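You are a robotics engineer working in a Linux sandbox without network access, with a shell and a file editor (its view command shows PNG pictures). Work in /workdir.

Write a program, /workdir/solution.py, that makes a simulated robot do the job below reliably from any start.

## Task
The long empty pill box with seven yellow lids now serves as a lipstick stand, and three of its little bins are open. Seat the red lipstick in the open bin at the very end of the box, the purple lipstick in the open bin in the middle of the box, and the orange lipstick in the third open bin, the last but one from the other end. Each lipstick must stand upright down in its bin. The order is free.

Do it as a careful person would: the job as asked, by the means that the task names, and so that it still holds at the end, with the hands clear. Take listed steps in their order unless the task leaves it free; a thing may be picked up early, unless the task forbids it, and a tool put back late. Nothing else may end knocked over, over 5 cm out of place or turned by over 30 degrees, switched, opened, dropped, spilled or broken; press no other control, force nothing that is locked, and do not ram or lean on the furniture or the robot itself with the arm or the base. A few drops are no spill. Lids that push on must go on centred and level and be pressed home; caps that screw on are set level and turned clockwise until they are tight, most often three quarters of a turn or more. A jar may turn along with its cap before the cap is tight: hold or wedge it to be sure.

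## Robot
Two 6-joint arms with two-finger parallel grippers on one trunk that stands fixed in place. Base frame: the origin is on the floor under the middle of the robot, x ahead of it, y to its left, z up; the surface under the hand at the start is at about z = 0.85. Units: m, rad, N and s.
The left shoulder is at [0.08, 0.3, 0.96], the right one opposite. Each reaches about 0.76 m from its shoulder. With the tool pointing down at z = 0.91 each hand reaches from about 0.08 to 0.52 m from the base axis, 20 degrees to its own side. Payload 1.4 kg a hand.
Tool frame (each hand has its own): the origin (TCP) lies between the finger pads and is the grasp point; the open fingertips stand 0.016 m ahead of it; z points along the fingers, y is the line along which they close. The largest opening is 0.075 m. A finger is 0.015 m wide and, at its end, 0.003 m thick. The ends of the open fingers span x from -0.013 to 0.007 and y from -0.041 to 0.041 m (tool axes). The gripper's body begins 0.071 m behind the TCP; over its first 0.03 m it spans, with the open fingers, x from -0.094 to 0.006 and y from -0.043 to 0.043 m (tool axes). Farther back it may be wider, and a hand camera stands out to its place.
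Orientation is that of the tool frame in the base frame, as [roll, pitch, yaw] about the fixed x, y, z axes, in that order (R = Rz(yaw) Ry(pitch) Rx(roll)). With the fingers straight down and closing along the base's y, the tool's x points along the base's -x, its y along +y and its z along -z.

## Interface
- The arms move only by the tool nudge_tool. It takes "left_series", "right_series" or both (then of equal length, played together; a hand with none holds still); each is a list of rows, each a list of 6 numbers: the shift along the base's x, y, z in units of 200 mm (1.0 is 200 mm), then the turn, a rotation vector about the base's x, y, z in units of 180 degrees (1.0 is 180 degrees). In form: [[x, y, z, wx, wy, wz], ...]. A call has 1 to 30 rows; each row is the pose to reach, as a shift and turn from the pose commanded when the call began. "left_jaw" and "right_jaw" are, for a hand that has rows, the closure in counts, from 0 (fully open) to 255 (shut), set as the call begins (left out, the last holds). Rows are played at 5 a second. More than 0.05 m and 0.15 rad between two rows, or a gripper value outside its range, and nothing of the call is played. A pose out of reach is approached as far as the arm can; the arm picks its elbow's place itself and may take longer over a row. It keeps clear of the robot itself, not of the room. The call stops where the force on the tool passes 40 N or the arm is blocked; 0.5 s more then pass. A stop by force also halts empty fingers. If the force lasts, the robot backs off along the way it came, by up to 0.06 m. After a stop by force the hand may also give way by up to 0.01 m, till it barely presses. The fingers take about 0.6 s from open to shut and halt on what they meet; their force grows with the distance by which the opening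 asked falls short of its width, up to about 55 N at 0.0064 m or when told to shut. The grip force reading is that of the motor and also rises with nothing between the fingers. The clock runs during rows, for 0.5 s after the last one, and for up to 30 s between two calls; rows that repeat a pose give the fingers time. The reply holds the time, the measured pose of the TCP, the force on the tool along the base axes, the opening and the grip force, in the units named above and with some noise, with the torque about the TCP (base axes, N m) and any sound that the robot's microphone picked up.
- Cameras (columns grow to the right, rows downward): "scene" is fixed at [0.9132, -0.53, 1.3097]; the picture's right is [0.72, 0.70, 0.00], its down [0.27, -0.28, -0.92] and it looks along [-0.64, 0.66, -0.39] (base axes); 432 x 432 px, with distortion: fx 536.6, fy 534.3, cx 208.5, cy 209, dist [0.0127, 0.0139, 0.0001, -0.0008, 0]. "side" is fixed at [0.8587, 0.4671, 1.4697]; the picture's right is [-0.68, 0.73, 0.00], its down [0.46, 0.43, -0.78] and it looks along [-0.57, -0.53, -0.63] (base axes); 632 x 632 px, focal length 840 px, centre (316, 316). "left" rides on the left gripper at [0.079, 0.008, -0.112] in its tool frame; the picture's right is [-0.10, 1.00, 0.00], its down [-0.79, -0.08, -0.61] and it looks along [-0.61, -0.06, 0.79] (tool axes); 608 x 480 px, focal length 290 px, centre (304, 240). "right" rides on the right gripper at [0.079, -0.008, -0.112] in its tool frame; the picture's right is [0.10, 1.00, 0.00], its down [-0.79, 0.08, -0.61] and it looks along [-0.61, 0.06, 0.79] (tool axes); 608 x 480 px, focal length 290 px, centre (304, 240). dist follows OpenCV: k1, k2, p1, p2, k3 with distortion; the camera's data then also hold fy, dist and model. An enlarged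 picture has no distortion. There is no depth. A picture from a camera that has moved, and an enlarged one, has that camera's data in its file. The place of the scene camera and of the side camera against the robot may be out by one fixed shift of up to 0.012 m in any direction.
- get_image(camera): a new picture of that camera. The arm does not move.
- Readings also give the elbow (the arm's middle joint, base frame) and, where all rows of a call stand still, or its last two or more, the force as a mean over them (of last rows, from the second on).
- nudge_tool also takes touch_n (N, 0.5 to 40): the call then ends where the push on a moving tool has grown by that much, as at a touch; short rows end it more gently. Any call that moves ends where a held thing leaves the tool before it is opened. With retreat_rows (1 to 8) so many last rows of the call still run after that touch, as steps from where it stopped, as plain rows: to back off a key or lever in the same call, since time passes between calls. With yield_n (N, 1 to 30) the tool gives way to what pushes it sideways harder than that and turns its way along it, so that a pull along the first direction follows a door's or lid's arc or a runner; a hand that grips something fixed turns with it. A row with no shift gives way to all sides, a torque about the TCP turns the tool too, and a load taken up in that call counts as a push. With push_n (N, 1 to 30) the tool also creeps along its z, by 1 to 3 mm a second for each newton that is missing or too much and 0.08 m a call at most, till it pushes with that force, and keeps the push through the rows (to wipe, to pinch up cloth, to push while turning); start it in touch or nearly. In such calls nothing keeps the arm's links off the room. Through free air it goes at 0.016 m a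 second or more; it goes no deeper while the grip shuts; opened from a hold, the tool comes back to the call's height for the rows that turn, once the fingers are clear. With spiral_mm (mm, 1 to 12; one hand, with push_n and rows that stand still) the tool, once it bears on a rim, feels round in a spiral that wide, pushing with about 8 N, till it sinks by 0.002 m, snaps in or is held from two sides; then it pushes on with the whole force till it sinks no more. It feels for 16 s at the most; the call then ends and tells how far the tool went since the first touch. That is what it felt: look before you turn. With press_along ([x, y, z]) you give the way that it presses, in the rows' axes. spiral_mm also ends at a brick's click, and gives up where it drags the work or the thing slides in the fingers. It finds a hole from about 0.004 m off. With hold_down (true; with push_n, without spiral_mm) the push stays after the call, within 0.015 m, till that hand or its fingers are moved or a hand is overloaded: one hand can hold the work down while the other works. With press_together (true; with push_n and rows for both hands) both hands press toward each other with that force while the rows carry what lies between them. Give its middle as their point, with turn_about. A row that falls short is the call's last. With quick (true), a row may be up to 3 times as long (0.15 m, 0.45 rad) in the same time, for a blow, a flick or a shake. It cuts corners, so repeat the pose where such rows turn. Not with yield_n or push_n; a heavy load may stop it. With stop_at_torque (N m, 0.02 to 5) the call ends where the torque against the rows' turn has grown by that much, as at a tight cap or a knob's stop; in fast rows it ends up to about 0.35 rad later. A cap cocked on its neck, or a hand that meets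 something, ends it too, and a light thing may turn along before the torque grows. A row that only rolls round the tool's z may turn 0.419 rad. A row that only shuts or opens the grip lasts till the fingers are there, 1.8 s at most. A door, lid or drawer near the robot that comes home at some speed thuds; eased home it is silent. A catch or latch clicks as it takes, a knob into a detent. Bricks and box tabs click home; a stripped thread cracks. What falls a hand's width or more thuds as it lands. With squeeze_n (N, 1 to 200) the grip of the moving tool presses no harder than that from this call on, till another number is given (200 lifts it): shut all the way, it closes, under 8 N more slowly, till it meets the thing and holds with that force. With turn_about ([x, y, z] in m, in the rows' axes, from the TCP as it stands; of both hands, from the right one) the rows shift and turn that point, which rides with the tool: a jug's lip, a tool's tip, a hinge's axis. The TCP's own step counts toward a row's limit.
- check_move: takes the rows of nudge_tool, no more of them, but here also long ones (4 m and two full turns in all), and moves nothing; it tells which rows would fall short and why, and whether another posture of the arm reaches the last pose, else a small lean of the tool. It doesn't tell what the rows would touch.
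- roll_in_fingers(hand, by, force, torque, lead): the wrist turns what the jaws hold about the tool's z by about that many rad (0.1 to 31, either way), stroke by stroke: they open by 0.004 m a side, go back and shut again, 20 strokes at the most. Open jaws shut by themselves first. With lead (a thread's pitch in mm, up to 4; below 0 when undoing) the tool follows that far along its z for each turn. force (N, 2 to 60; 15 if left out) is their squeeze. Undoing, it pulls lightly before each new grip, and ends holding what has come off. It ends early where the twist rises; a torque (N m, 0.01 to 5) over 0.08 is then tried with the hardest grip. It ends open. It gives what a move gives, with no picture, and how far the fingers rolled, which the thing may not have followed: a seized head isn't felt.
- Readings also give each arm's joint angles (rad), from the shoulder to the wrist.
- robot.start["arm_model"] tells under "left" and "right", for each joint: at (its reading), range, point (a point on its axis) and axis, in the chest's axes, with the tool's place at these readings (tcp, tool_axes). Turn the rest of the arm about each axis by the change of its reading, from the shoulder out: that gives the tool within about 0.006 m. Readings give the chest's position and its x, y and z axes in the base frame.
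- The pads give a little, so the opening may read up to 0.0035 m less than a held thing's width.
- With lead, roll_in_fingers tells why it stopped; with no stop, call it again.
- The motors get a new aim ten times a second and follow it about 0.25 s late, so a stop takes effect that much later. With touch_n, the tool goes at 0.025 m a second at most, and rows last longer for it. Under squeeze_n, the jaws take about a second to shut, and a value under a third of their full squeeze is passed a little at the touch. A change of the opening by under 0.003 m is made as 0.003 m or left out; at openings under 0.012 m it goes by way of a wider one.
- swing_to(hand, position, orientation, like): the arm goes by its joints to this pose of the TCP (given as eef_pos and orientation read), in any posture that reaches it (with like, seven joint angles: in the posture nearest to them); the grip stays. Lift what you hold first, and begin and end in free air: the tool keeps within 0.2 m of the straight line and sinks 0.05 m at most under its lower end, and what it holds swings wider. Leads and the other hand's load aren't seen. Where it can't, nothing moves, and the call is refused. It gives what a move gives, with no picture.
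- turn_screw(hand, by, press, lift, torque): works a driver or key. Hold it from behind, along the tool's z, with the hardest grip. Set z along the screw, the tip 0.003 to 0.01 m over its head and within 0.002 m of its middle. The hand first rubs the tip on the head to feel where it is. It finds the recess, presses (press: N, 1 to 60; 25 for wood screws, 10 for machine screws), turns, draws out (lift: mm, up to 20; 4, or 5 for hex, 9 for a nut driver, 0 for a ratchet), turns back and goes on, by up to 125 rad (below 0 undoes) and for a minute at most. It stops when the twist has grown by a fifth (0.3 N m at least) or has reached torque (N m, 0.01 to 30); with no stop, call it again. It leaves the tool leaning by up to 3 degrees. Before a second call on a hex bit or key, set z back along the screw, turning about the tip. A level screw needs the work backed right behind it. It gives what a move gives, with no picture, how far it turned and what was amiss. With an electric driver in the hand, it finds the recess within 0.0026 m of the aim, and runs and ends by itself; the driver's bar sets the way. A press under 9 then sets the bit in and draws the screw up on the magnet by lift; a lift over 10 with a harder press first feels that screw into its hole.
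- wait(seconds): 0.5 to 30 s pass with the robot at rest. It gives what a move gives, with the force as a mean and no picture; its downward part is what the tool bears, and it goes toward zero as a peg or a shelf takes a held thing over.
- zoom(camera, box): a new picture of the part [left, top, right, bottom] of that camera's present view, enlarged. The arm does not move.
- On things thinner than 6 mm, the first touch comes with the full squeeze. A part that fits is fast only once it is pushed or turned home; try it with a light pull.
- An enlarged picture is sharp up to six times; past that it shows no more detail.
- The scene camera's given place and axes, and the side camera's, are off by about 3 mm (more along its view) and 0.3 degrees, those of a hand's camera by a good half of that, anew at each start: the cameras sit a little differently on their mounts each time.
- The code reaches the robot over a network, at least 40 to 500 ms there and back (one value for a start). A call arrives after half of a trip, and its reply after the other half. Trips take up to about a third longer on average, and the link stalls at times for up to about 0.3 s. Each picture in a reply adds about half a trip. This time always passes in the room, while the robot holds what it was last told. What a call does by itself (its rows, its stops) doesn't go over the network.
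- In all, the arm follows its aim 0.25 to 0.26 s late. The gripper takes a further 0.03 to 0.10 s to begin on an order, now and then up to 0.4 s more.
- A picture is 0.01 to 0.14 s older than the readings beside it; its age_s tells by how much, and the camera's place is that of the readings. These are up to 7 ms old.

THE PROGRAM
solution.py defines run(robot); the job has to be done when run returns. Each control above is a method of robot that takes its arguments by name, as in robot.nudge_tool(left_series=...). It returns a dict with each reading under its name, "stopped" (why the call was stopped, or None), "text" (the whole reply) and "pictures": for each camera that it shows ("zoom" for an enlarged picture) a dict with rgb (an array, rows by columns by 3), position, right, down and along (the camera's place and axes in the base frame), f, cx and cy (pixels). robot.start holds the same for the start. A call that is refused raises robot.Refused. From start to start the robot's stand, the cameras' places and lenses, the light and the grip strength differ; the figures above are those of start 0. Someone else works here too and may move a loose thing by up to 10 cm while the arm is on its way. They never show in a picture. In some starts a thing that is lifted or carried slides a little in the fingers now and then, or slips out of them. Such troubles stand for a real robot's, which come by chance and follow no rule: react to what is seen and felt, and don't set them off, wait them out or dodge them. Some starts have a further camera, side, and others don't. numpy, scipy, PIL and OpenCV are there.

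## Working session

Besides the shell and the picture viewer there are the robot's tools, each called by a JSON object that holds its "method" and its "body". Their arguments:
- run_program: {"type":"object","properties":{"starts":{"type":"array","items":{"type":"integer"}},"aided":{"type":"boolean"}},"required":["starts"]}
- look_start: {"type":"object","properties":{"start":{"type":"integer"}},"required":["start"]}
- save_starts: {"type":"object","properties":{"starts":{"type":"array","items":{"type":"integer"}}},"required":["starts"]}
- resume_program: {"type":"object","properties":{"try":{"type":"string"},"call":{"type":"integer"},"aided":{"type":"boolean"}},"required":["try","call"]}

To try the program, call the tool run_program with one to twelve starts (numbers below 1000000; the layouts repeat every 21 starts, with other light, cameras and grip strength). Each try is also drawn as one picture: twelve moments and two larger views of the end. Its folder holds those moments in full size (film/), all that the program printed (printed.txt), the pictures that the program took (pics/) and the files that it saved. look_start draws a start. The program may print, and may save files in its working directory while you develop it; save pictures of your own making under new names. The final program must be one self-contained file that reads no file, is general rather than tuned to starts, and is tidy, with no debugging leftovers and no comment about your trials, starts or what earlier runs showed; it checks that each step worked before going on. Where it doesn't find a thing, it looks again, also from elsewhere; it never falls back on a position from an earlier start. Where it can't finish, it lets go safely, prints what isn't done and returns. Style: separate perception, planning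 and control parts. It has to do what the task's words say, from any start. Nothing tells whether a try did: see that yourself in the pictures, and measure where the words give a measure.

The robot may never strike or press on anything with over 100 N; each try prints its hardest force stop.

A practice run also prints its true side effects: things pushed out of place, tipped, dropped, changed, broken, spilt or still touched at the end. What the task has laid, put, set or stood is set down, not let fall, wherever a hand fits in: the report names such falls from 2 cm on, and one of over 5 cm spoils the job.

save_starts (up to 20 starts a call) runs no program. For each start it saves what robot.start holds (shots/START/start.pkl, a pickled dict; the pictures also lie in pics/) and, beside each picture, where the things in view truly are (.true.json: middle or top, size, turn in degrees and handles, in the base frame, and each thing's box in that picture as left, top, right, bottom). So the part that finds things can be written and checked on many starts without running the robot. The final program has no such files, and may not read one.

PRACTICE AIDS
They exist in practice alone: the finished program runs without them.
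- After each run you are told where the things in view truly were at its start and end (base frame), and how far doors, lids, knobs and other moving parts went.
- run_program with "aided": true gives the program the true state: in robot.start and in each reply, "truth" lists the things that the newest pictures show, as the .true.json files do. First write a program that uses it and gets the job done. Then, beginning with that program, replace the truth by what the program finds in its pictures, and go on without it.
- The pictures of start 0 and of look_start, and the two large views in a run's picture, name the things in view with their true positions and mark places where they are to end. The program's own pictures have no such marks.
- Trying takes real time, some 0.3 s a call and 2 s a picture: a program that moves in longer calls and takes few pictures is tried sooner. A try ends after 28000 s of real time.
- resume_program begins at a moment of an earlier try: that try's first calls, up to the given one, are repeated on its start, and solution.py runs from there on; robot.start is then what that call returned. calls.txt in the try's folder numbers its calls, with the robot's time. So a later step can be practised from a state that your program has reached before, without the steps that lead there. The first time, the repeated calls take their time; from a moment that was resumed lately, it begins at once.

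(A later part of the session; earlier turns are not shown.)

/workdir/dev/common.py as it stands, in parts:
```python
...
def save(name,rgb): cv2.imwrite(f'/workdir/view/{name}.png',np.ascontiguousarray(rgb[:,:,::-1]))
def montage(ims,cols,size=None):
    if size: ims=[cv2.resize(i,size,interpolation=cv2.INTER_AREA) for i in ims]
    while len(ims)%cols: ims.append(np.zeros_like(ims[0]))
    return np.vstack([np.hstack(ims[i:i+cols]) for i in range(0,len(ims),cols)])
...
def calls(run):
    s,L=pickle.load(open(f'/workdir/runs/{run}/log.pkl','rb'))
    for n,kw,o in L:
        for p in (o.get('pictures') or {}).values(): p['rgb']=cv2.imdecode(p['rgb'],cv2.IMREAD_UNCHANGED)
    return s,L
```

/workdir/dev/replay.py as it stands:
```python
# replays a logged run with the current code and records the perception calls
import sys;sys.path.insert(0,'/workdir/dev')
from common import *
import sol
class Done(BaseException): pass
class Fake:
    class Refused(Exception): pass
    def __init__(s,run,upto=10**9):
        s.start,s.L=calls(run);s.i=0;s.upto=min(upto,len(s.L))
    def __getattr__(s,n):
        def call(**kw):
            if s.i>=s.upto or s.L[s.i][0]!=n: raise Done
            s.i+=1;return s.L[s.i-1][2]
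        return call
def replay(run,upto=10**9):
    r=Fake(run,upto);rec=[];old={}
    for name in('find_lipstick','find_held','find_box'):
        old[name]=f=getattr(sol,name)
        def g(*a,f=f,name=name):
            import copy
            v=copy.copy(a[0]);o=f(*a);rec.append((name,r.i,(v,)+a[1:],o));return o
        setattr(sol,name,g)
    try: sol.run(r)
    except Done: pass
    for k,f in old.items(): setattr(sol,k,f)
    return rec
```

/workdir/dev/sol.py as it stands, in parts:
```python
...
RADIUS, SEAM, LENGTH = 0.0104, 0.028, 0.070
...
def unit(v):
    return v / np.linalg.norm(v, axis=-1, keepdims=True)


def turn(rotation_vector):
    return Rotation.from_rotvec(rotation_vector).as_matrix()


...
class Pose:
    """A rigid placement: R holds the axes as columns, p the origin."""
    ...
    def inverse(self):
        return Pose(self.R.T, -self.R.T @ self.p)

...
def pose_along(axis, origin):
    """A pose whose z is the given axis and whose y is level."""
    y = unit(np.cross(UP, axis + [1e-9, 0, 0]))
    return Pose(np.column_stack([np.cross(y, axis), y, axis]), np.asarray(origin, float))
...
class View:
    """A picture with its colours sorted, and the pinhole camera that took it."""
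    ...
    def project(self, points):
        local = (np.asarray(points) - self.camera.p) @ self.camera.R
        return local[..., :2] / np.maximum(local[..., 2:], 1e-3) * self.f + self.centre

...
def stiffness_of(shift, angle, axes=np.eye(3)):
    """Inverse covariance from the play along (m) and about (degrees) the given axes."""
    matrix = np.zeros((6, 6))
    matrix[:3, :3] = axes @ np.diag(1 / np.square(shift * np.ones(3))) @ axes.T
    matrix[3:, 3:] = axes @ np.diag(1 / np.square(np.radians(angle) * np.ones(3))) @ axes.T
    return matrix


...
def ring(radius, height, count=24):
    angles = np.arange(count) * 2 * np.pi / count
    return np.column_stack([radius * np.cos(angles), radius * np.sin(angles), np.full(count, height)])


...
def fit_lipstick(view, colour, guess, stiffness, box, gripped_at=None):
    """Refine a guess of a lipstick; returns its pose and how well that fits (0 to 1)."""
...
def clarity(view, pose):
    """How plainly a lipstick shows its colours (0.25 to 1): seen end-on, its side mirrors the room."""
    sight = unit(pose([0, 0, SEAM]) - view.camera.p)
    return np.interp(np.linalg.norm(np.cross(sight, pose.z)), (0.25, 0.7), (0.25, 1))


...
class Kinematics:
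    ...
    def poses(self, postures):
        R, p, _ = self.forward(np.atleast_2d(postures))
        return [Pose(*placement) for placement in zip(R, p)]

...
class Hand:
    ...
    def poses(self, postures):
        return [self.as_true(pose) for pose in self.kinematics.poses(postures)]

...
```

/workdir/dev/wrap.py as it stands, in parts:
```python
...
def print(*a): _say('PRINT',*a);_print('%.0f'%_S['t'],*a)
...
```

```bash
cd /workdir; awk '$1>33 && $1<62' runs/015_start52/trace.txt | cut -c1-140; echo ...; awk '$1>366.1 && $1<418' runs/015_start52/trace.txt | cut -c1-140 | grep -v "lip [po]"
```

```text
  34.2 #15   follow left to [532.5 121.7 939.9] miss [0.4 0.0 1.6] [0.0 0.0 0.0] op 20.9
  34.2 #16   box ('[638.0 1.3 851.0]', '[-0.2 -0.4 -1.2]', '0.90')
  34.2 #16   error left [5.0 -0.1 2.6] [1.1 -1.7 0.1]
  34.2 #16   held red ('[537.3 121.3 885.8]', '[-0.6 0.7 57.3]', 'slid', '[-1.9 -1.3 -0.8]', '1.2')
  34.2 #16   lip purple ('[536.3 3.5 849.7]', '[0.4 -0.5 57.3]', '0.90')
  34.2 #16   lip orange None
  34.2 #16 PUT red None
  34.2 #16 PRINT Looking afresh: the red lipstick cannot be set down.
  34.2 #16 CLEAR_HANDS
  36.3 #17   follow left to [532.1 121.7 950.0] miss [0.5 -0.4 1.1] [-0.0 -0.0 0.1] op 20.9
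  38.2 #18   follow left to [520.2 120.5 940.0] miss [0.4 -0.4 1.0] [-0.2 -0.2 0.1] op 20.9
  39.2 #19   nudge [-0.0 -0.0 -5.0] at [519.9 120.3 937.6]
  40.3 #20   nudge [-0.0 -0.0 -5.0] at [520.0 120.5 935.5]
  41.3 #21   nudge [-0.0 -0.0 -5.0] at [520.5 120.3 934.3]
  42.4 #22   nudge [-0.0 -0.0 -5.0] at [520.6 120.1 931.5]
  43.5 #23 sunk [520.8 121.0 931.1] to 882.0
  49.4 #25   follow left to [438.0 121.5 987.3] miss [-1.1 -0.1 -3.6] [0.2 0.3 0.0] op 49.9
  54.4 #26   follow left to [410.0 290.0 1040.0] miss [-0.6 0.1 -2.0] [-0.3 0.9 0.0] op 49.9
  54.4 #26 SURVEY
  54.4 #27   box ('[630.0 -0.3 846.3]', '[0.0 0.0 0.0]', '0.92')
  54.4 #27   lip red ('[544.9 113.4 860.4]', '[42.9 -38.0 -0.0]', '0.85')
  54.4 #27   lip purple ('[530.7 -1.3 850.0]', '[-0.0 -0.0 57.3]', '0.97')
  54.4 #27   lip orange ('[531.3 -120.9 850.0]', '[-0.0 0.0 57.3]', '0.99')
  54.4 #28   box ('[633.8 0.3 844.0]', '[0.0 -0.0 0.1]', '0.93')
  54.4 #28   lip red ('[544.4 115.3 860.4]', '[42.9 -38.0 -0.0]', '0.90')
  54.4 #28   lip purple ('[530.2 -0.5 850.0]', '[-0.0 0.0 57.3]', '0.96')
  54.4 #28   lip orange ('[530.1 -120.8 850.0]', '[0.0 0.0 57.3]', '0.98')
  54.4 #29   box ('[632.4 -0.8 861.1]', '[-0.1 -0.0 -0.3]', '0.86')
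  54.4 #29   error left [1.2 -1.1 -7.9] [1.2 -1.6 0.3]
  54.4 #29   lip red ('[544.0 118.0 860.4]', '[42.8 -38.1 0.2]', '0.82')
  54.4 #29   lip purple ('[529.4 3.2 849.9]', '[-0.2 -0.1 57.3]', '0.97')
  54.4 #29   lip orange ('[530.7 -119.4 850.0]', '[-0.1 -0.5 57.3]', '0.93')
  54.4 #30   box ('[628.8 0.9 850.4]', '[0.0 0.3 0.1]', '0.85')
  54.4 #30   error right [-0.9 -3.7 5.6] [-4.5 -3.6 2.1]
  54.4 #30   lip red ('[543.7 114.3 860.4]', '[41.7 -39.2 0.0]', '0.57')
  54.4 #30   lip purple ('[528.9 -0.1 850.0]', '[-0.1 0.1 57.3]', '0.94')
  54.4 #30   lip orange ('[529.4 -120.6 849.9]', '[-0.1 0.1 57.3]', '0.99')
  54.4 #30   noted red [544.7 115.8 860.4] [0.7 -0.7 -0.0]
  54.4 #30   noted purple [529.4 0.3 850.0] [0.0 0.0 1.0]
  54.4 #30   noted orange [530.5 -120.7 850.0] [0.0 0.0 1.0]
  54.4 #30 PRINT scenario purple cap
  54.4 #30 PICK purple left lean -45 th 45 az 30 at [529.4 0.3 850.0] ax [0.0 0.0 1.0] op 0.050 sc 1.55
...
 366.2 #191   follow right to [425.5 -18.9 967.6] miss [0.3 0.1 1.4] [0.1 -0.2 -0.2] op 50.4
 366.2 #192   box ('[639.8 -20.8 852.8]', '[-0.4 0.6 -0.1]', '0.94')
 366.2 #192   error right [7.4 -6.0 -0.8] [-3.3 -2.2 3.1]
 366.2 #192 PICK red right lean -55 th 36 az 76 at [500.9 141.8 860.4] ax [-0.0 -1.0 -0.0] op 0.034 sc 0.94
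 383.4 #194   follow right to [484.8 66.6 949.9] miss [-1.9 1.2 -0.5] [-0.1 0.5 0.1] op 35.5
 383.4 #195   box None
 383.4 #195   lip red ('[497.0 147.8 850.4]', '[-0.3 -57.3 -2.1]', '1.00')
 387.7 #196   follow right to [488.8 102.4 893.9] miss [0.1 -0.4 -2.4] [-0.4 0.2 -0.2] op 35.5
 387.7 #197   lip red ('[497.2 147.6 855.7]', '[0.2 -57.3 0.3]', '1.00')
 390.5 #198   follow right to [495.7 129.6 864.6] miss [-0.8 -0.3 -5.2] [-0.5 0.5 -0.2] op 35.5
 391.7 #199   follow right to [495.7 129.6 864.6] miss [-1.4 -1.2 -5.7] [-0.5 0.4 -0.3] op 35.5
 393.0 #200   follow right to [495.7 129.6 864.6] miss [-1.5 -1.3 -4.9] [-0.6 0.6 -0.2] op 35.5
 394.2 #201   follow right to [495.7 129.6 864.6] miss [-1.4 -1.2 -5.1] [-0.5 0.5 -0.2] op 35.5
 395.5 #202   follow right to [495.7 129.6 864.6] miss [-1.4 -1.1 -4.8] [-0.5 0.4 -0.0] op 35.5
 395.5 #203   lip red ('[499.4 146.5 852.3]', '[-0.7 -57.0 6.2]', '0.66')
 397.1 #204   follow right to [497.6 128.6 863.2] miss [-2.0 -1.2 -6.2] [-0.6 0.5 -0.2] op 35.5
 398.4 #205   follow right to [497.6 128.6 863.2] miss [-1.3 -3.0 -6.3] [-0.9 0.8 -0.1] op 35.5
 399.9 #206   follow right to [497.6 128.6 863.2] miss [-3.3 -0.8 -6.5] [-0.7 0.7 -0.0] op 35.5
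 401.3 #207   follow right to [497.6 128.6 863.2] miss [-1.1 -2.4 -6.2] [-0.7 0.6 -0.2] op 35.5
 402.6 #208   follow right to [497.6 128.6 863.2] miss [-1.9 -1.8 -6.4] [-0.6 0.5 -0.1] op 35.5
 402.6 #209   lip red ('[498.9 145.0 852.1]', '[0.4 -56.9 7.1]', '0.77')
 404.4 #210   follow right to [497.4 127.1 863.2] miss [-3.0 -2.4 -6.1] [-0.8 0.6 -0.1] op 35.5
 405.8 #211   follow right to [497.4 127.1 863.2] miss [-2.0 -3.3 -6.3] [-1.0 0.8 -0.1] op 35.5
 407.3 #212   follow right to [497.4 127.1 863.2] miss [-3.3 -1.8 -6.2] [-1.0 0.9 -0.0] op 35.5
 408.8 #213   follow right to [497.4 127.1 863.2] miss [-1.6 -3.4 -6.2] [-1.0 0.8 -0.3] op 35.5
 410.2 #214   follow right to [497.4 127.1 863.2] miss [-3.0 -2.5 -6.3] [-0.9 0.9 -0.2] op 35.5
 410.2 #215   lip red ('[501.1 146.2 851.6]', '[-0.5 -57.0 5.9]', '0.64')
 412.0 #216   follow right to [499.4 128.3 862.4] miss [-0.5 -2.6 -7.1] [-0.6 0.7 -0.3] op 35.5
 413.5 #217   follow right to [499.4 128.3 862.4] miss [-2.6 -1.4 -7.3] [-0.5 0.5 0.1] op 35.5
 414.9 #218   follow right to [499.4 128.3 862.4] miss [-2.2 -1.8 -7.3] [-0.8 0.6 -0.2] op 35.5
 416.4 #219   follow right to [499.4 128.3 862.4] miss [-0.9 -2.8 -7.0] [-0.9 0.7 -0.1] op 35.5
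 417.8 #220   follow right to [499.4 128.3 862.4] miss [-3.0 -1.0 -7.1] [-0.6 0.6 -0.0] op 35.5
 417.8 #221   lip red ('[500.4 145.7 851.6]', '[0.3 -57.0 6.0]', '0.67')
 417.8 #221 PRINT Looking afresh: the fingers do not get round the red lipstick.
 417.8 #221 CLEAR_HANDS
```

```bash
cd /workdir/dev; cat > t_view.py <<'E'
import sys
from replay import *
from sol import *
def draw(v,poses,half=110,scale=3):
    im=(np.clip(v.rgb,0,1)*255).astype(np.uint8);c=np.clip(v.project(poses[0]([0,0,.035])),half,v.size-half).astype(int)
    im=cv2.resize(im[c[1]-half:c[1]+half,c[0]-half:c[0]+half],None,fx=scale,fy=scale,interpolation=cv2.INTER_CUBIC)
    for p,col in zip(poses,((0,255,0),(0,200,255))):
        for h in(0,SEAM,LENGTH):
            for q in (v.project(p(ring(RADIUS,h,36)))-c+half+.5)*scale: cv2.circle(im,(int(q[0]),int(q[1])),1,col,-1)
    return im
if __name__=='__main__':
    run,colour=sys.argv[1:3];want=list(map(int,sys.argv[3:]))
    s,L=calls(run);ims=[]
    for i in want:
        p=list(L[i-1][2]['pictures'].values())[0];ims.append(p['rgb'])
    save('v',montage(ims,2))
E
python t_view.py 015_start52 red 195 197 203 209;  awk '$1>523.9 && $1<571' ../runs/015_start52/trace.txt | cut -c1-140 | grep -v "lip [po]" | head -24
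```

```text
 535.8 #276   follow right to [501.9 17.2 938.9] miss [-0.3 1.1 -2.0] [-0.1 0.3 0.2] op 50.6
 535.8 #277   box None
 535.8 #277   lip red ('[461.8 121.3 861.5]', '[24.8 -51.6 1.9]', '1.00')
 539.2 #278   follow right to [491.6 42.7 903.4] miss [0.3 -0.7 0.4] [-0.2 -0.1 0.2] op 50.6
 539.2 #279   lip red ('[457.4 136.0 859.1]', '[24.2 -51.9 0.4]', '1.00')
 542.4 #280   follow right to [478.0 88.2 868.4] miss [-0.5 -1.5 -9.0] [-0.6 0.7 -0.1] op 50.6
 543.9 #281   follow right to [478.0 88.2 868.4] miss [-1.9 0.0 -9.0] [-0.6 0.7 -0.0] op 50.6
 545.3 #282   follow right to [478.0 88.2 868.4] miss [-0.8 -1.2 -9.1] [-0.6 0.7 -0.1] op 50.6
 546.8 #283   follow right to [478.0 88.2 868.4] miss [-1.1 -0.5 -8.8] [-0.5 0.5 0.1] op 50.6
 548.2 #284   follow right to [478.0 88.2 868.4] miss [-0.3 -1.1 -9.1] [-1.0 0.6 -0.1] op 50.6
 548.2 #285   lip red None
 550.0 #286   follow right to [478.0 88.2 868.4] miss [-0.1 -0.8 -9.1] [-0.7 0.5 -0.5] op 50.6
 551.5 #287   follow right to [478.0 88.2 868.4] miss [-0.0 -0.8 -8.9] [-0.6 0.2 0.0] op 50.6
 552.9 #288   follow right to [478.0 88.2 868.4] miss [-0.1 -0.5 -8.6] [-0.8 0.3 -0.2] op 50.6
 554.4 #289   follow right to [478.0 88.2 868.4] miss [-1.5 -1.7 -9.0] [-1.1 0.8 -0.2] op 50.6
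 555.9 #290   follow right to [478.0 88.2 868.4] miss [-1.3 -1.7 -9.1] [-1.1 0.8 -0.2] op 50.6
 555.9 #291   lip red None
 557.6 #292   follow right to [478.0 88.2 868.4] miss [-1.5 -1.7 -9.0] [-0.9 0.6 -0.3] op 50.6
 559.1 #293   follow right to [478.0 88.2 868.4] miss [-1.3 -1.7 -8.8] [-0.9 0.6 -0.3] op 50.6
 560.5 #294   follow right to [478.0 88.2 868.4] miss [-1.5 -1.6 -8.8] [-1.2 0.3 0.0] op 50.6
 562.0 #295   follow right to [478.0 88.2 868.4] miss [-1.4 -1.6 -8.8] [-1.3 0.5 -0.4] op 50.4
 563.4 #296   follow right to [478.0 88.2 868.4] miss [-1.4 -1.5 -8.8] [-1.2 0.3 -0.1] op 50.4
 563.4 #297   lip red None
 565.2 #298   follow right to [478.0 88.2 868.4] miss [-1.3 -1.5 -9.0] [-1.3 0.6 -0.3] op 50.6
```

View /workdir/view/v.png

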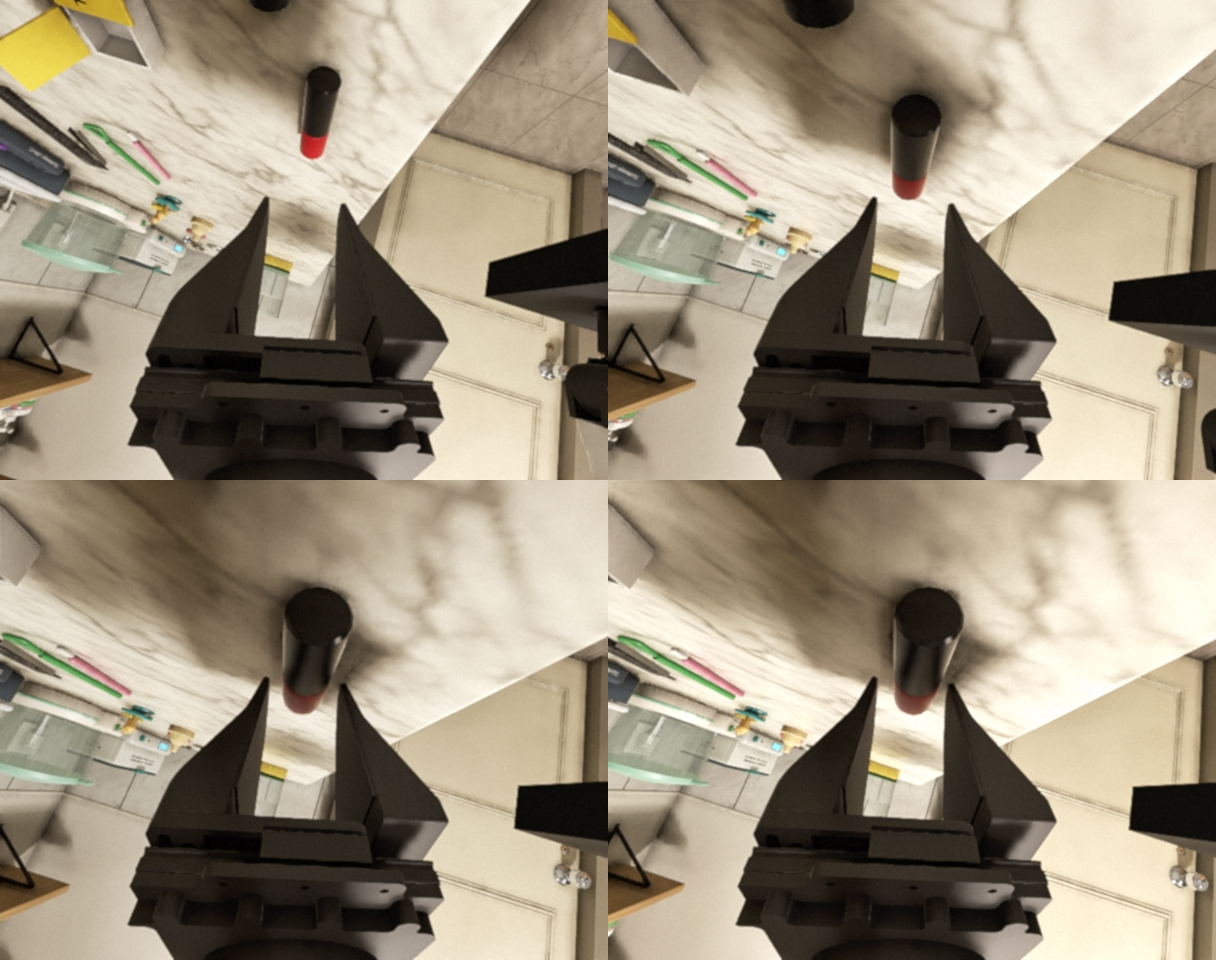

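```bash
cd /workdir/dev; cat > t_v2.py <<'E'
from t_view import *
rec=replay('015_start52',10**9)
print(len(rec),rec[-1][1])
s,L=calls('015_start52')
import re
tr=open('/workdir/runs/015_start52/trace.txt').read().split('\n')
ims=[]
for i in(195,197,203,277,279,285):
    v=View(list(L[i-1][2]['pictures'].values())[0])
    # hand error at that time
    err=[l for l in tr if 'error right' in l and int(l.split('#')[1].split()[0])<=i][-1]
    a,b=[np.array(x.split(),float) for x in re.findall(r'\[(.*?)\]',err)]
    r=[o for n,k,o in L[:i] if 'right_eef_pos' in o][-1]
    rd=Pose(Rotation.from_euler('xyz',r['right_orientation']).as_matrix(),np.array(r['right_eef_pos']))
    tp=Pose(turn(b/57.3)@rd.R,rd.p+a/1e3);v.camera=tp@rd.inverse()@v.camera
    l=[l for l in tr if 'lip red (' in l and int(l.split('#')[1].split()[0])<=i][-1]
    p,z=[np.array(x.split(),float) for x in re.findall(r'\[(.*?)\]',l)]
    pose=pose_along(unit(z),p/1e3)
    free,fit=fit_lipstick(v,'red',pose,stiffness_of(.05,4),None)
    print(i,pose.p,free.p,free.z,round(fit,2),'cam',v.camera.p,'clar',round(clarity(v,pose),2))
    ims.append(draw(v,[pose,free],half=80,scale=3))
    pickle.dump((v,pose),open('/tmp/v%d.pkl'%i,'wb'))
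save('v',montage(ims,3))
E
python t_v2.py
```

```text
20 9
195 [0.497  0.1478 0.8504] [0.4971 0.1487 0.8499] [-0.0058 -0.9989 -0.0462] 0.98 cam [ 0.484  -0.0634  0.9979] clar 0.93
197 [0.4972 0.1476 0.8557] [0.4971 0.1468 0.8559] [ 0.0044 -0.9999  0.0142] 0.67 cam [ 0.4869 -0.0279  0.9389] clar 0.65
203 [0.4994 0.1465 0.8523] [0.4988 0.146  0.851 ] [-0.0033 -0.991   0.1341] 0.19 cam [0.496  0.0017 0.9162] clar 0.44
277 [0.4618 0.1213 0.8615] [0.4619 0.1211 0.8616] [ 0.4319 -0.9013  0.0328] 0.85 cam [ 0.5576 -0.1063  0.9664] clar 0.5
279 [0.4574 0.136  0.8591] [0.4571 0.1366 0.859 ] [ 0.4227 -0.9063  0.0051] 0.55 cam [ 0.5519 -0.0772  0.9274] clar 0.35
285 [0.4574 0.136  0.8591] [0.4598 0.1336 0.8624] [ 0.4286 -0.9028  0.0355] 0.01 cam [ 0.5379 -0.0318  0.9012] clar 0.25
```

View /workdir/view/v.png

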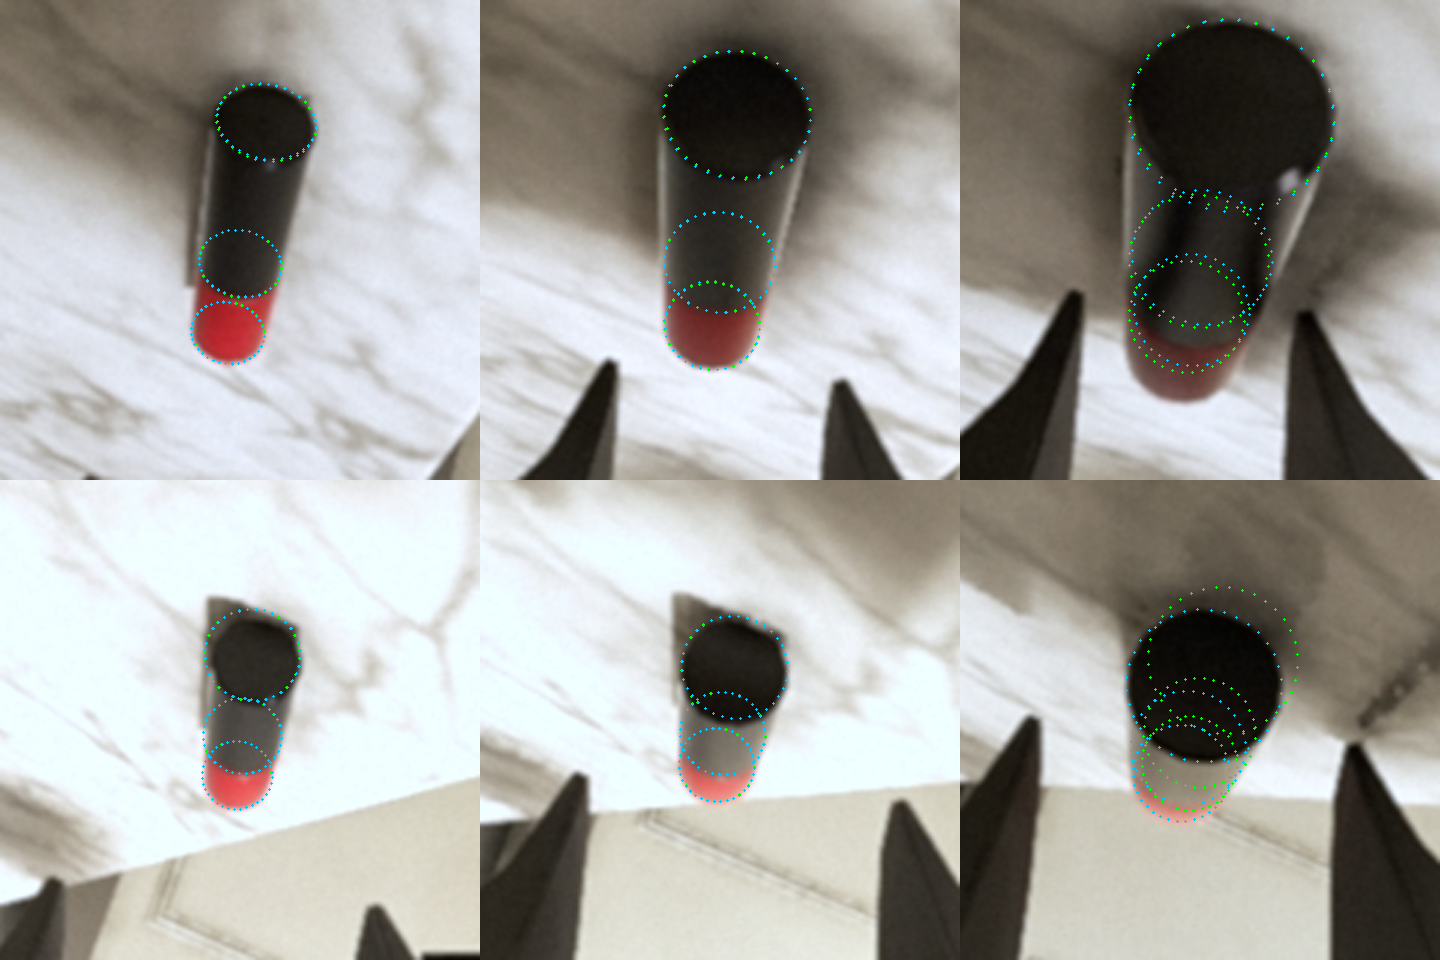

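```bash
cd /workdir/dev; python - <<'E'
from common import *
s,L=calls('015_start52')
for i in(194,196,198,199,202,276,278,280,281,284):
    o=L[i-1][2];print(i,o['right_eef_pos'],'F',o['right_force'],'T',o['right_wrist_torque'],'q',o['right_joint angles'],'el',o['right_elbow'])
print(L[279][2]['text'][:300])
print(s['arm_model']['right']['range'])
E
ls ../runs/015_start52/film
```

```text
194 [0.4792, 0.0714, 0.9512] F [-5.4, -4.3, -1.0] T [-0.07, -0.05, 0.03] q [0.661, 0.777, 0.0, 0.949, 0.845, 1.173, -0.771] el [0.2218, -0.174, 1.1482]
196 [0.4812, 0.1088, 0.8971] F [0.7, -0.6, 2.0] T [-0.05, 0.01, 0.03] q [0.705, 0.878, 0.0, 1.004, 0.642, 1.168, -0.714] el [0.23, -0.1549, 1.1289]
198 [0.4891, 0.1359, 0.8706] F [-7.4, -6.3, -0.4] T [0.05, -0.02, 0.05] q [0.74, 1.065, 0.0, 0.749, 0.73, 1.206, -0.71] el [0.245, -0.1309, 1.0879]
199 [0.4897, 0.1368, 0.8711] F [-0.4, -0.5, 1.1] T [-0.01, 0.05, -0.01] q [0.74, 1.075, 0.0, 0.728, 0.74, 1.206, -0.71] el [0.246, -0.1302, 1.0861]
202 [0.4897, 0.1367, 0.8702] F [4.7, 2.7, 3.1] T [-0.02, 0.03, 0.06] q [0.74, 1.075, 0.0, 0.73, 0.738, 1.206, -0.705] el [0.2461, -0.13, 1.0851]
276 [0.5013, 0.0203, 0.9366] F [-4.5, -0.7, -0.5] T [-0.06, -0.04, 0.0] q [0.45, 0.935, 0.0, 0.756, 1.168, 0.721, -1.421] el [0.2689, -0.1989, 1.1171]
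278 [0.4904, 0.0476, 0.8987] F [-12.6, -6.1, -2.2] T [0.02, -0.06, 0.02] q [0.504, 0.965, 0.0, 0.855, 1.026, 0.719, -1.4] el [0.2681, -0.1861, 1.11]
280 [0.4776, 0.0939, 0.8731] F [-0.8, -0.2, 2.2] T [-0.02, 0.06, 0.02] q [0.595, 0.99, 0.0, 0.925, 0.817, 0.754, -1.265] el [0.2589, -0.1649, 1.1049]
281 [0.479, 0.0924, 0.8731] F [-2.2, 0.3, 2.8] T [-0.07, 0.0, 0.01] q [0.592, 0.991, 0.0, 0.923, 0.819, 0.754, -1.267] el [0.26, -0.166, 1.1049]
284 [0.4774, 0.0935, 0.8732] F [5.1, 1.0, 5.2] T [-0.12, 0.01, 0.02] q [0.592, 0.984, 0.0, 0.941, 0.805, 0.747, -1.264] el [0.2589, -0.1661, 1.106]
time: 542.4
left_eef_pos: [0.4052, 0.2917, 1.0402]
left_orientation: [-3.103, 0.857, 2.557]
left_force: [1.1, -0.8, -0.4]
left_wrist_torque: [-0.02, -0.01, 0.07]
left_opening: 0.0502
left_grasp_force: 0.0
left_joint angles: [-0.187, -0.169, 0.0, 1.899, 0.745, 0.984, -0.579]
left_elbow: [0.036, 0.294
[[-2.58309, 3.01942], [-1.53589, 2.05949], [0.0, 0.0], [0.03491, 3.05433], [-1.53589, 1.53589], [0.03491, 3.10669], [-2.05949, 2.05949]]
00_0s.png
01_34s.png
02_55s.png
03_103s.png
04_158s.png
05_200s.png
06_286s.png
07_355s.png
08_479s.png
09_634s.png
10_707s.png
11_795s.png
```

```bash
cd /workdir; awk '$1>319.1 && $1<339' runs/015_start52/trace.txt | cut -c1-140 | grep -v "lip [pr]"; echo;  awk '$1>645.2 && $1<672' runs/015_start52/trace.txt | cut -c1-140 | grep -v "lip [po]"; echo; awk '$1>266.6 && $1<297' runs/015_start53/trace.txt | cut -c1-140 | grep -v "lip [ro]"; cd dev; python - <<'E'
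from t_view import *
s,L=calls('015_start52');ims=[]
for i in (285,203):
    p=list(L[i-1][2]['pictures'].values())[0];v=View(p)
    r=[o for n,k,o in L[:i] if 'right_eef_pos' in o][-1]
    rd=Pose(Rotation.from_euler('xyz',r['right_orientation']).as_matrix(),np.array(r['right_eef_pos']))
    im=cv2.resize(p['rgb'][60:300,170:430],None,fx=3,fy=3,interpolation=cv2.INTER_CUBIC)
    o=r['right_opening']/2
    for pt,c in (((0,o,.016),(0,255,0)),((0,-o,.016),(0,255,0)),((0,o,0),(255,0,0)),((0,-o,0),(255,0,0)),((.007,o,.016),(0,0,255)),((.007,-o,.016),(0,0,255))):
        q=(v.project(rd(pt))-[170,60]+.5)*3;cv2.circle(im,(int(q[0]),int(q[1])),3,c,-1)
    ims.append(im)
save('v',montage(ims,2))
E
```

```text
 325.7 #166   follow right to [461.9 -100.8 938.9] miss [-2.1 0.2 -1.3] [-0.1 0.9 -0.1] op 50.4
 325.7 #167   box ('[634.4 -10.6 849.4]', '[0.4 -0.2 0.2]', '0.93')
 325.7 #167   error right [7.4 -6.0 -0.3] [-1.8 -6.2 2.9]
 325.7 #167   lip orange ('[476.4 6.6 859.4]', '[0.6 -57.3 -0.3]', '0.60')
 328.8 #168   follow right to [470.2 -77.3 899.3] miss [1.2 1.0 1.2] [0.1 -0.4 0.1] op 50.4
 328.8 #169   lip orange ('[474.3 11.8 858.5]', '[0.2 -57.3 -0.5]', '0.75')
 331.8 #170   follow right to [473.0 -40.2 866.9] miss [-1.4 0.6 -1.1] [-0.2 0.4 0.1] op 50.4
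 331.8 #171   lip orange ('[474.9 11.9 857.6]', '[-0.2 -57.3 0.1]', '0.83')
 336.4 #172 shut 0.0196
 338.6 #173   follow right to [474.3 -40.5 905.5] miss [1.0 0.2 2.0] [0.3 -0.6 -0.1] op 19.4
 338.6 #174   box ('[633.0 -8.6 849.6]', '[-0.0 0.5 0.8]', '0.91')
 338.6 #174   error right [7.4 -6.0 -1.3] [-1.7 -6.7 2.9]
 338.6 #174   held orange None
 338.6 #174 PUT orange right lean -45 th 45 az -30 at [494.2 -59.7 850.0] ax [0.0 0.0 1.0] op 0.050 sc 1.89

 651.5 #342   follow left to [410.0 290.0 1040.0] miss [-0.4 -0.7 -2.3] [-0.3 0.5 0.3] op 49.9
 657.6 #344   follow right to [495.5 -85.8 940.1] miss [-1.0 0.1 0.1] [0.3 0.2 -0.1] op 50.6
 657.6 #345   box ('[616.8 -17.1 851.5]', '[-3.4 2.9 -1.4]', '0.91')
 657.6 #345   error right [-6.3 -5.3 -0.5] [-1.4 -6.0 1.2]
 657.6 #345   lip red ('[485.4 25.2 860.1]', '[3.4 -57.2 -0.3]', '1.00')
 660.2 #346   follow right to [490.4 -58.5 900.7] miss [-0.0 -0.5 -0.4] [-0.0 0.0 -0.1] op 50.6
 660.2 #347   lip red ('[484.6 27.4 860.1]', '[3.7 -57.2 -0.2]', '1.00')
 662.9 #348   follow right to [487.9 -24.5 868.9] miss [-1.3 -0.2 -1.8] [-0.2 0.6 -0.0] op 50.6
 662.9 #349   lip red ('[483.4 26.5 860.7]', '[-2.8 -57.2 -0.0]', '1.00')
 664.6 #350   follow right to [480.9 -25.5 869.7] miss [-1.3 -0.2 -0.4] [-0.4 0.4 -0.2] op 50.6
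 664.6 #351   lip red None
 669.0 #352 shut 0.0194
 671.2 #353   follow right to [481.3 -25.5 907.3] miss [0.6 0.4 1.3] [0.0 -0.1 -0.0] op 19.4
 671.2 #354   box ('[620.6 -12.1 850.8]', '[-0.1 -0.1 -1.3]', '0.88')
 671.2 #354   error right [-6.3 -5.3 -1.0] [-1.4 -5.9 1.2]
 671.2 #354   held red None
 671.2 #354 PUT red right lean -45 th 45 az -45 at [494.7 -179.3 850.0] ax [0.0 0.0 1.0] op 0.050 sc 2.00

 272.9 #154   follow left to [410.0 290.0 1040.0] miss [-1.8 0.3 -3.5] [-0.0 0.8 -0.1] op 50.4
 280.3 #156   follow right to [433.3 -53.7 940.1] miss [-0.2 -1.1 -2.1] [-0.1 -0.1 -0.0] op 50.4
 280.3 #157   box ('[583.0 7.2 847.3]', '[1.1 0.3 -0.3]', '0.96')
 280.3 #157   error right [6.8 -0.4 -6.7] [-1.5 0.7 0.1]
 280.3 #157   lip purple ('[419.3 66.7 860.2]', '[5.8 -57.0 0.1]', '1.00')
 283.4 #158   follow right to [427.8 -16.7 901.0] miss [-1.2 -1.8 -1.0] [-0.1 0.3 0.2] op 50.4
 284.4 #159   nudge [-1.2 -1.8 -1.0] at [427.2 -15.7 899.4]
 284.4 #160   lip purple ('[417.9 69.8 859.9]', '[6.6 -56.9 0.7]', '1.00')
 287.0 #161   follow right to [423.9 18.2 869.5] miss [-3.2 -2.2 -4.2] [-0.6 0.8 0.0] op 50.4
 288.1 #162   follow right to [423.9 18.2 869.5] miss [1.1 0.2 0.7] [-0.1 -0.1 0.0] op 50.4
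 288.1 #163   lip purple ('[417.0 71.2 860.7]', '[0.5 -57.3 -0.4]', '1.00')
 289.6 #164   follow right to [417.4 19.2 869.3] miss [-1.5 -1.9 -2.7] [-0.5 0.2 -0.2] op 50.4
 290.6 #165   nudge [-1.5 -1.9 -2.7] at [416.6 18.4 867.7]
 290.6 #166   lip purple ('[417.5 72.2 861.1]', '[0.6 -57.3 -0.2]', '0.97')
 294.7 #167 shut 0.0196
 296.8 #168   follow right to [416.6 18.2 906.0] miss [0.2 0.2 1.3] [0.1 -0.2 0.0] op 19.6
 296.8 #169   box None
 296.8 #169   held purple ('[413.5 71.8 898.9]', '[0.8 -57.3 -0.1]', 'slid', '[-3.9 0.0 1.1]', '0.3')
 296.8 #169 PUT purple right lean -45 th 45 az -45 at [455.8 -179.7 850.0] ax [0.0 0.0 1.0] op 0.050 sc 2.25
```

View /workdir/view/v.png

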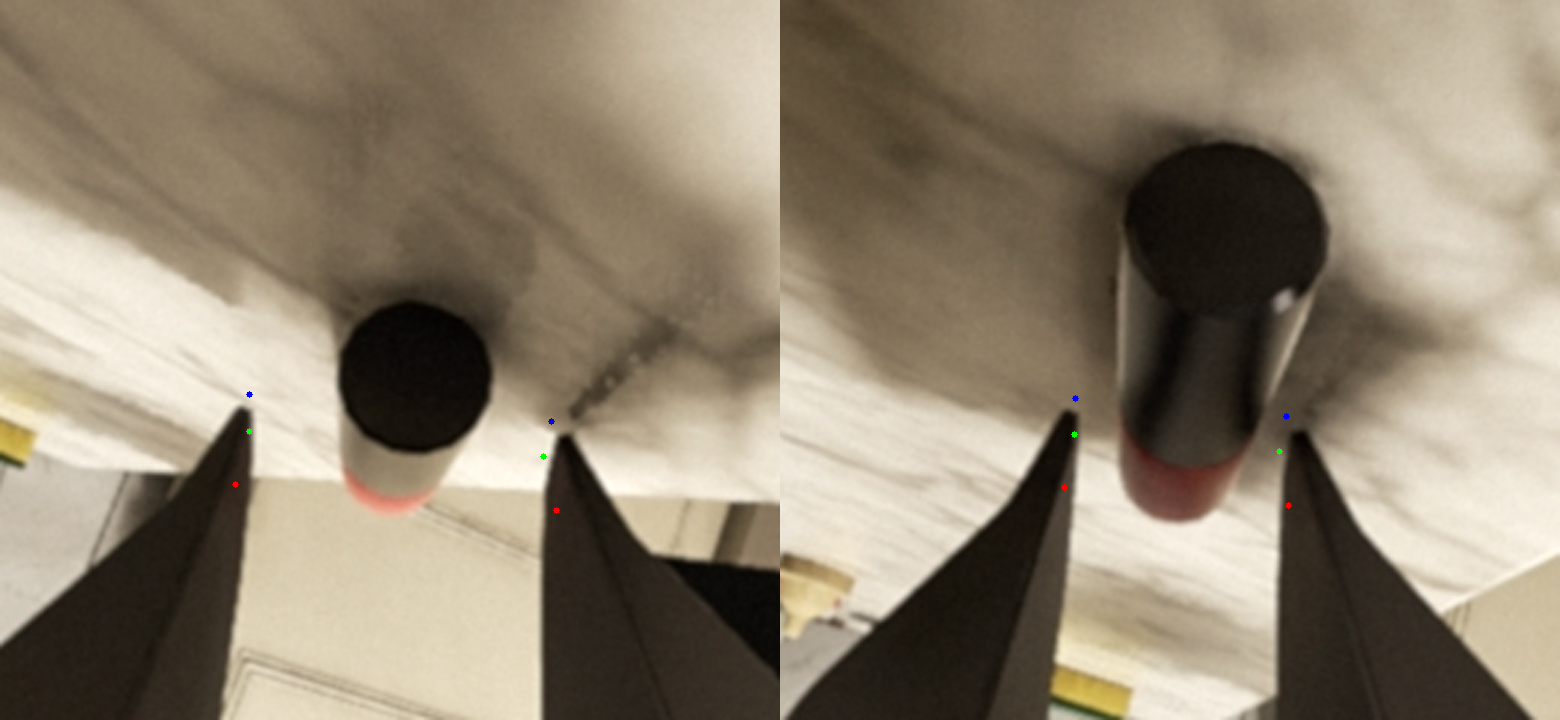

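```bash
cd /workdir; awk '$1>370 && $1<393' runs/015_start53/trace.txt | cut -c1-140 ; echo; awk '$1>698 && $1<720' runs/015_start52/trace.txt | cut -c1-140; echo; awk '$1>210 && $1<216.6' runs/015_start52/trace.txt | cut -c1-140;  awk '$1>210 && $1<216.3' runs/015_start53/trace.txt | cut -c1-140; echo; awk '$1>130 && $1<160' runs/015_start53/trace.txt | cut -c1-140 | head -30
```

```text
 370.9 #212   follow right to [377.3 -8.2 953.9] miss [-0.2 0.9 0.5] [-0.2 -0.4 0.1] op 49.6
 370.9 #213   box ('[579.7 -1.3 848.3]', '[0.2 1.0 -0.3]', '0.94')
 370.9 #213   error right [6.8 -0.4 -3.8] [-2.8 -1.0 0.0]
 370.9 #213   lip orange ('[455.0 -55.0 849.8]', '[-2.0 0.5 57.3]', '1.00')
 370.9 #213 PICK purple left lean 50 th 50 az -40 at [466.7 -176.7 850.0] ax [0.0 0.0 1.0] op 0.050 sc 3.41
 383.5 #215   follow right to [410.0 -290.0 1040.0] miss [-0.2 -0.3 -1.5] [0.0 0.3 -0.0] op 49.6
 392.4 #218   follow left to [408.0 -127.5 966.3] miss [0.9 0.7 -0.9] [-0.0 -0.0 0.0] op 50.4
 392.4 #219   box None
 392.4 #219   lip orange ('[477.9 -49.2 852.2]', '[-0.8 -0.3 57.3]', '1.00')
 392.4 #219   lip purple ('[489.4 -180.2 844.8]', '[3.1 -3.3 57.1]', '0.95')
 392.4 #219 PRINT Looking afresh: the purple lipstick has moved.
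 392.4 #219 CLEAR_HANDS

 698.4 #368   follow right to [440.9 -120.6 964.3] miss [0.0 0.0 -0.4] [-0.3 -0.1 -0.1] op 50.6
 698.4 #369   box ('[638.4 -21.6 864.5]', '[1.3 -4.6 -2.3]', '0.86')
 698.4 #369   error right [-6.3 -5.3 2.1] [-2.5 -1.2 1.3]
 698.4 #369   lip red ('[494.2 -180.0 849.9]', '[-1.2 0.2 57.3]', '1.00')
 698.4 #369 PICK red left lean 55 th 55 az -40 at [494.2 -180.0 850.0] ax [-0.0 -0.0 1.0] op 0.050 sc 3.41
 710.3 #371   follow right to [410.0 -290.0 1040.0] miss [-1.0 -0.4 -2.2] [0.3 0.7 0.2] op 50.6
 719.7 #374   follow left to [431.5 -127.3 959.4] miss [-0.2 -1.5 -0.0] [-0.0 -0.2 0.1] op 49.9
 719.7 #375   box None
 719.7 #375   lip red ('[511.0 -162.1 840.2]', '[3.8 -4.2 57.0]', '0.98')
 719.7 #375 PRINT Looking afresh: the red lipstick has moved.
 719.7 #375 CLEAR_HANDS

 216.5 #108   follow right to [467.3 -118.7 935.5] miss [-0.6 -0.1 0.6] [-0.0 0.3 0.2] op 50.6
 216.5 #109   box ('[633.8 -11.7 851.9]', '[0.4 0.2 -0.4]', '0.93')
 216.5 #109   error right [6.6 -5.5 -2.1] [-1.7 -6.4 2.6]
 216.5 #109   lip orange ('[476.2 4.6 860.4]', '[0.3 -57.3 0.3]', '0.56')
 216.5 #109 PRINT Looking afresh: the orange lipstick does not show where it was set down.
 216.5 #109 CLEAR_HANDS
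 216.2 #122   follow right to [490.7 -182.3 947.9] miss [-0.6 1.5 -1.2] [0.3 -0.2 0.1] op 50.4
 216.2 #123   box ('[590.2 -5.2 848.1]', '[-0.7 0.4 -0.7]', '0.95')
 216.2 #123   error right [8.2 -0.3 -3.8] [-0.6 0.8 0.3]
 216.2 #123   lip orange ('[494.3 -74.3 867.4]', '[-0.7 -57.2 3.1]', '0.55')
 216.2 #123 PRINT Looking afresh: the orange lipstick does not show where it was set down.
 216.2 #123 CLEAR_HANDS

 131.1 #69   follow left to [442.1 35.9 867.0] miss [-1.1 -0.1 -1.4] [0.1 0.4 0.3] op 34.4
 131.1 #70   lip purple None
 134.3 #71 shut 0.0196
 136.4 #72   follow left to [442.4 36.5 903.0] miss [0.9 -0.5 1.8] [-0.3 -0.4 -0.0] op 19.6
 136.4 #73   box None
 136.4 #73   held purple ('[442.3 51.8 894.2]', '[0.1 -48.0 -31.3]', 'slid', '[0.9 -20.1 3.1]', '32.8')
 136.4 #73   lip red None
 136.4 #73   lip orange ('[497.1 -118.1 848.6]', '[-0.6 -2.3 57.3]', '0.64')
 136.4 #73 PUT purple None
 136.4 #73 PRINT Looking afresh: the purple lipstick cannot be set down.
 136.4 #73 CLEAR_HANDS
 140.7 #74   follow left to [441.5 37.0 950.0] miss [2.0 0.3 2.1] [0.1 0.0 0.1] op 19.6
 142.8 #75   follow left to [431.3 33.4 907.4] miss [-0.7 0.1 -2.2] [0.0 -0.2 0.2] op 19.6
 143.8 #76   nudge [-0.0 -0.0 -5.0] at [431.2 34.1 904.9]
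 144.8 #77   nudge [-0.0 -0.0 -5.0] at [432.7 32.9 903.0]
 145.8 #78   nudge [-0.0 -0.0 -5.0] at [431.1 34.2 898.0]
 146.7 #79   nudge [-0.0 -0.0 -5.0] at [433.1 32.6 897.0]
 147.7 #80   nudge [-0.0 -0.0 -5.0] at [433.5 32.3 893.1]
 148.6 #81   nudge [-0.0 -0.0 -5.0] at [433.0 32.5 887.9]
 149.6 #82   nudge [-0.0 -0.0 -5.0] at [433.7 32.0 883.3]
 150.5 #83   nudge [-0.0 -0.0 -5.0] at [433.4 32.0 877.1]
 151.5 #84   nudge [-0.0 -0.0 -5.0] at [432.6 32.4 872.6]
 152.5 #85   nudge [-0.0 -0.0 -5.0] at [433.2 31.9 868.0]
 153.4 #86   nudge [-0.0 -0.0 -5.0] at [433.6 31.7 864.9]
 154.4 #87   nudge [-0.0 -0.0 -5.0] at [434.0 31.2 864.0]
 155.3 #88 sunk [434.4 31.4 864.3] to 849.4
```

```bash
cd /workdir/dev; python t_view.py 015_start53 purple 70 73; grep -h "held" ../runs/01[1235]_*/trace.txt | awk '{print $4,$(NF-4),$(NF-3),$(NF-2),$(NF-1),$NF}' | tr -d "[]',()" | awk '$1!="" {if ($NF=="None") n++; else {d=sqrt($(NF-3)^2+$(NF-2)^2+$(NF-1)^2); if (d>6 || $NF>5) print; t++}} END{print n,t}'; grep -c "held .* None" ../runs/01[1235]_*/trace.txt | grep -v ":0"
```

```text
stopped is now the measured one
Looking is now the measured one.
stopped is now the measured one
Looking is now the measured one.
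stopped is now the measured one
Looking is now the measured one.
purple slid 5.1 -0.0 -16.4 2.6
red slid 2.7 1.5 -26.2 3.0
stopped is now the measured one
Looking is now the measured one.
orange slid 4.9 -0.2 -20.4 6.0
orange slid 2.0 1.0 -4.6 6.6
stopped is now the measured one
Looking is now the measured one.
purple slid 0.9 -20.1 3.1 32.8
50 316
../runs/011_start40/trace.txt:3
../runs/012_start46/trace.txt:6
../runs/012_start48/trace.txt:5
../runs/012_start49/trace.txt:4
../runs/012_start50/trace.txt:5
../runs/013_start54/trace.txt:3
../runs/015_start52/trace.txt:20
../runs/015_start53/trace.txt:4
```

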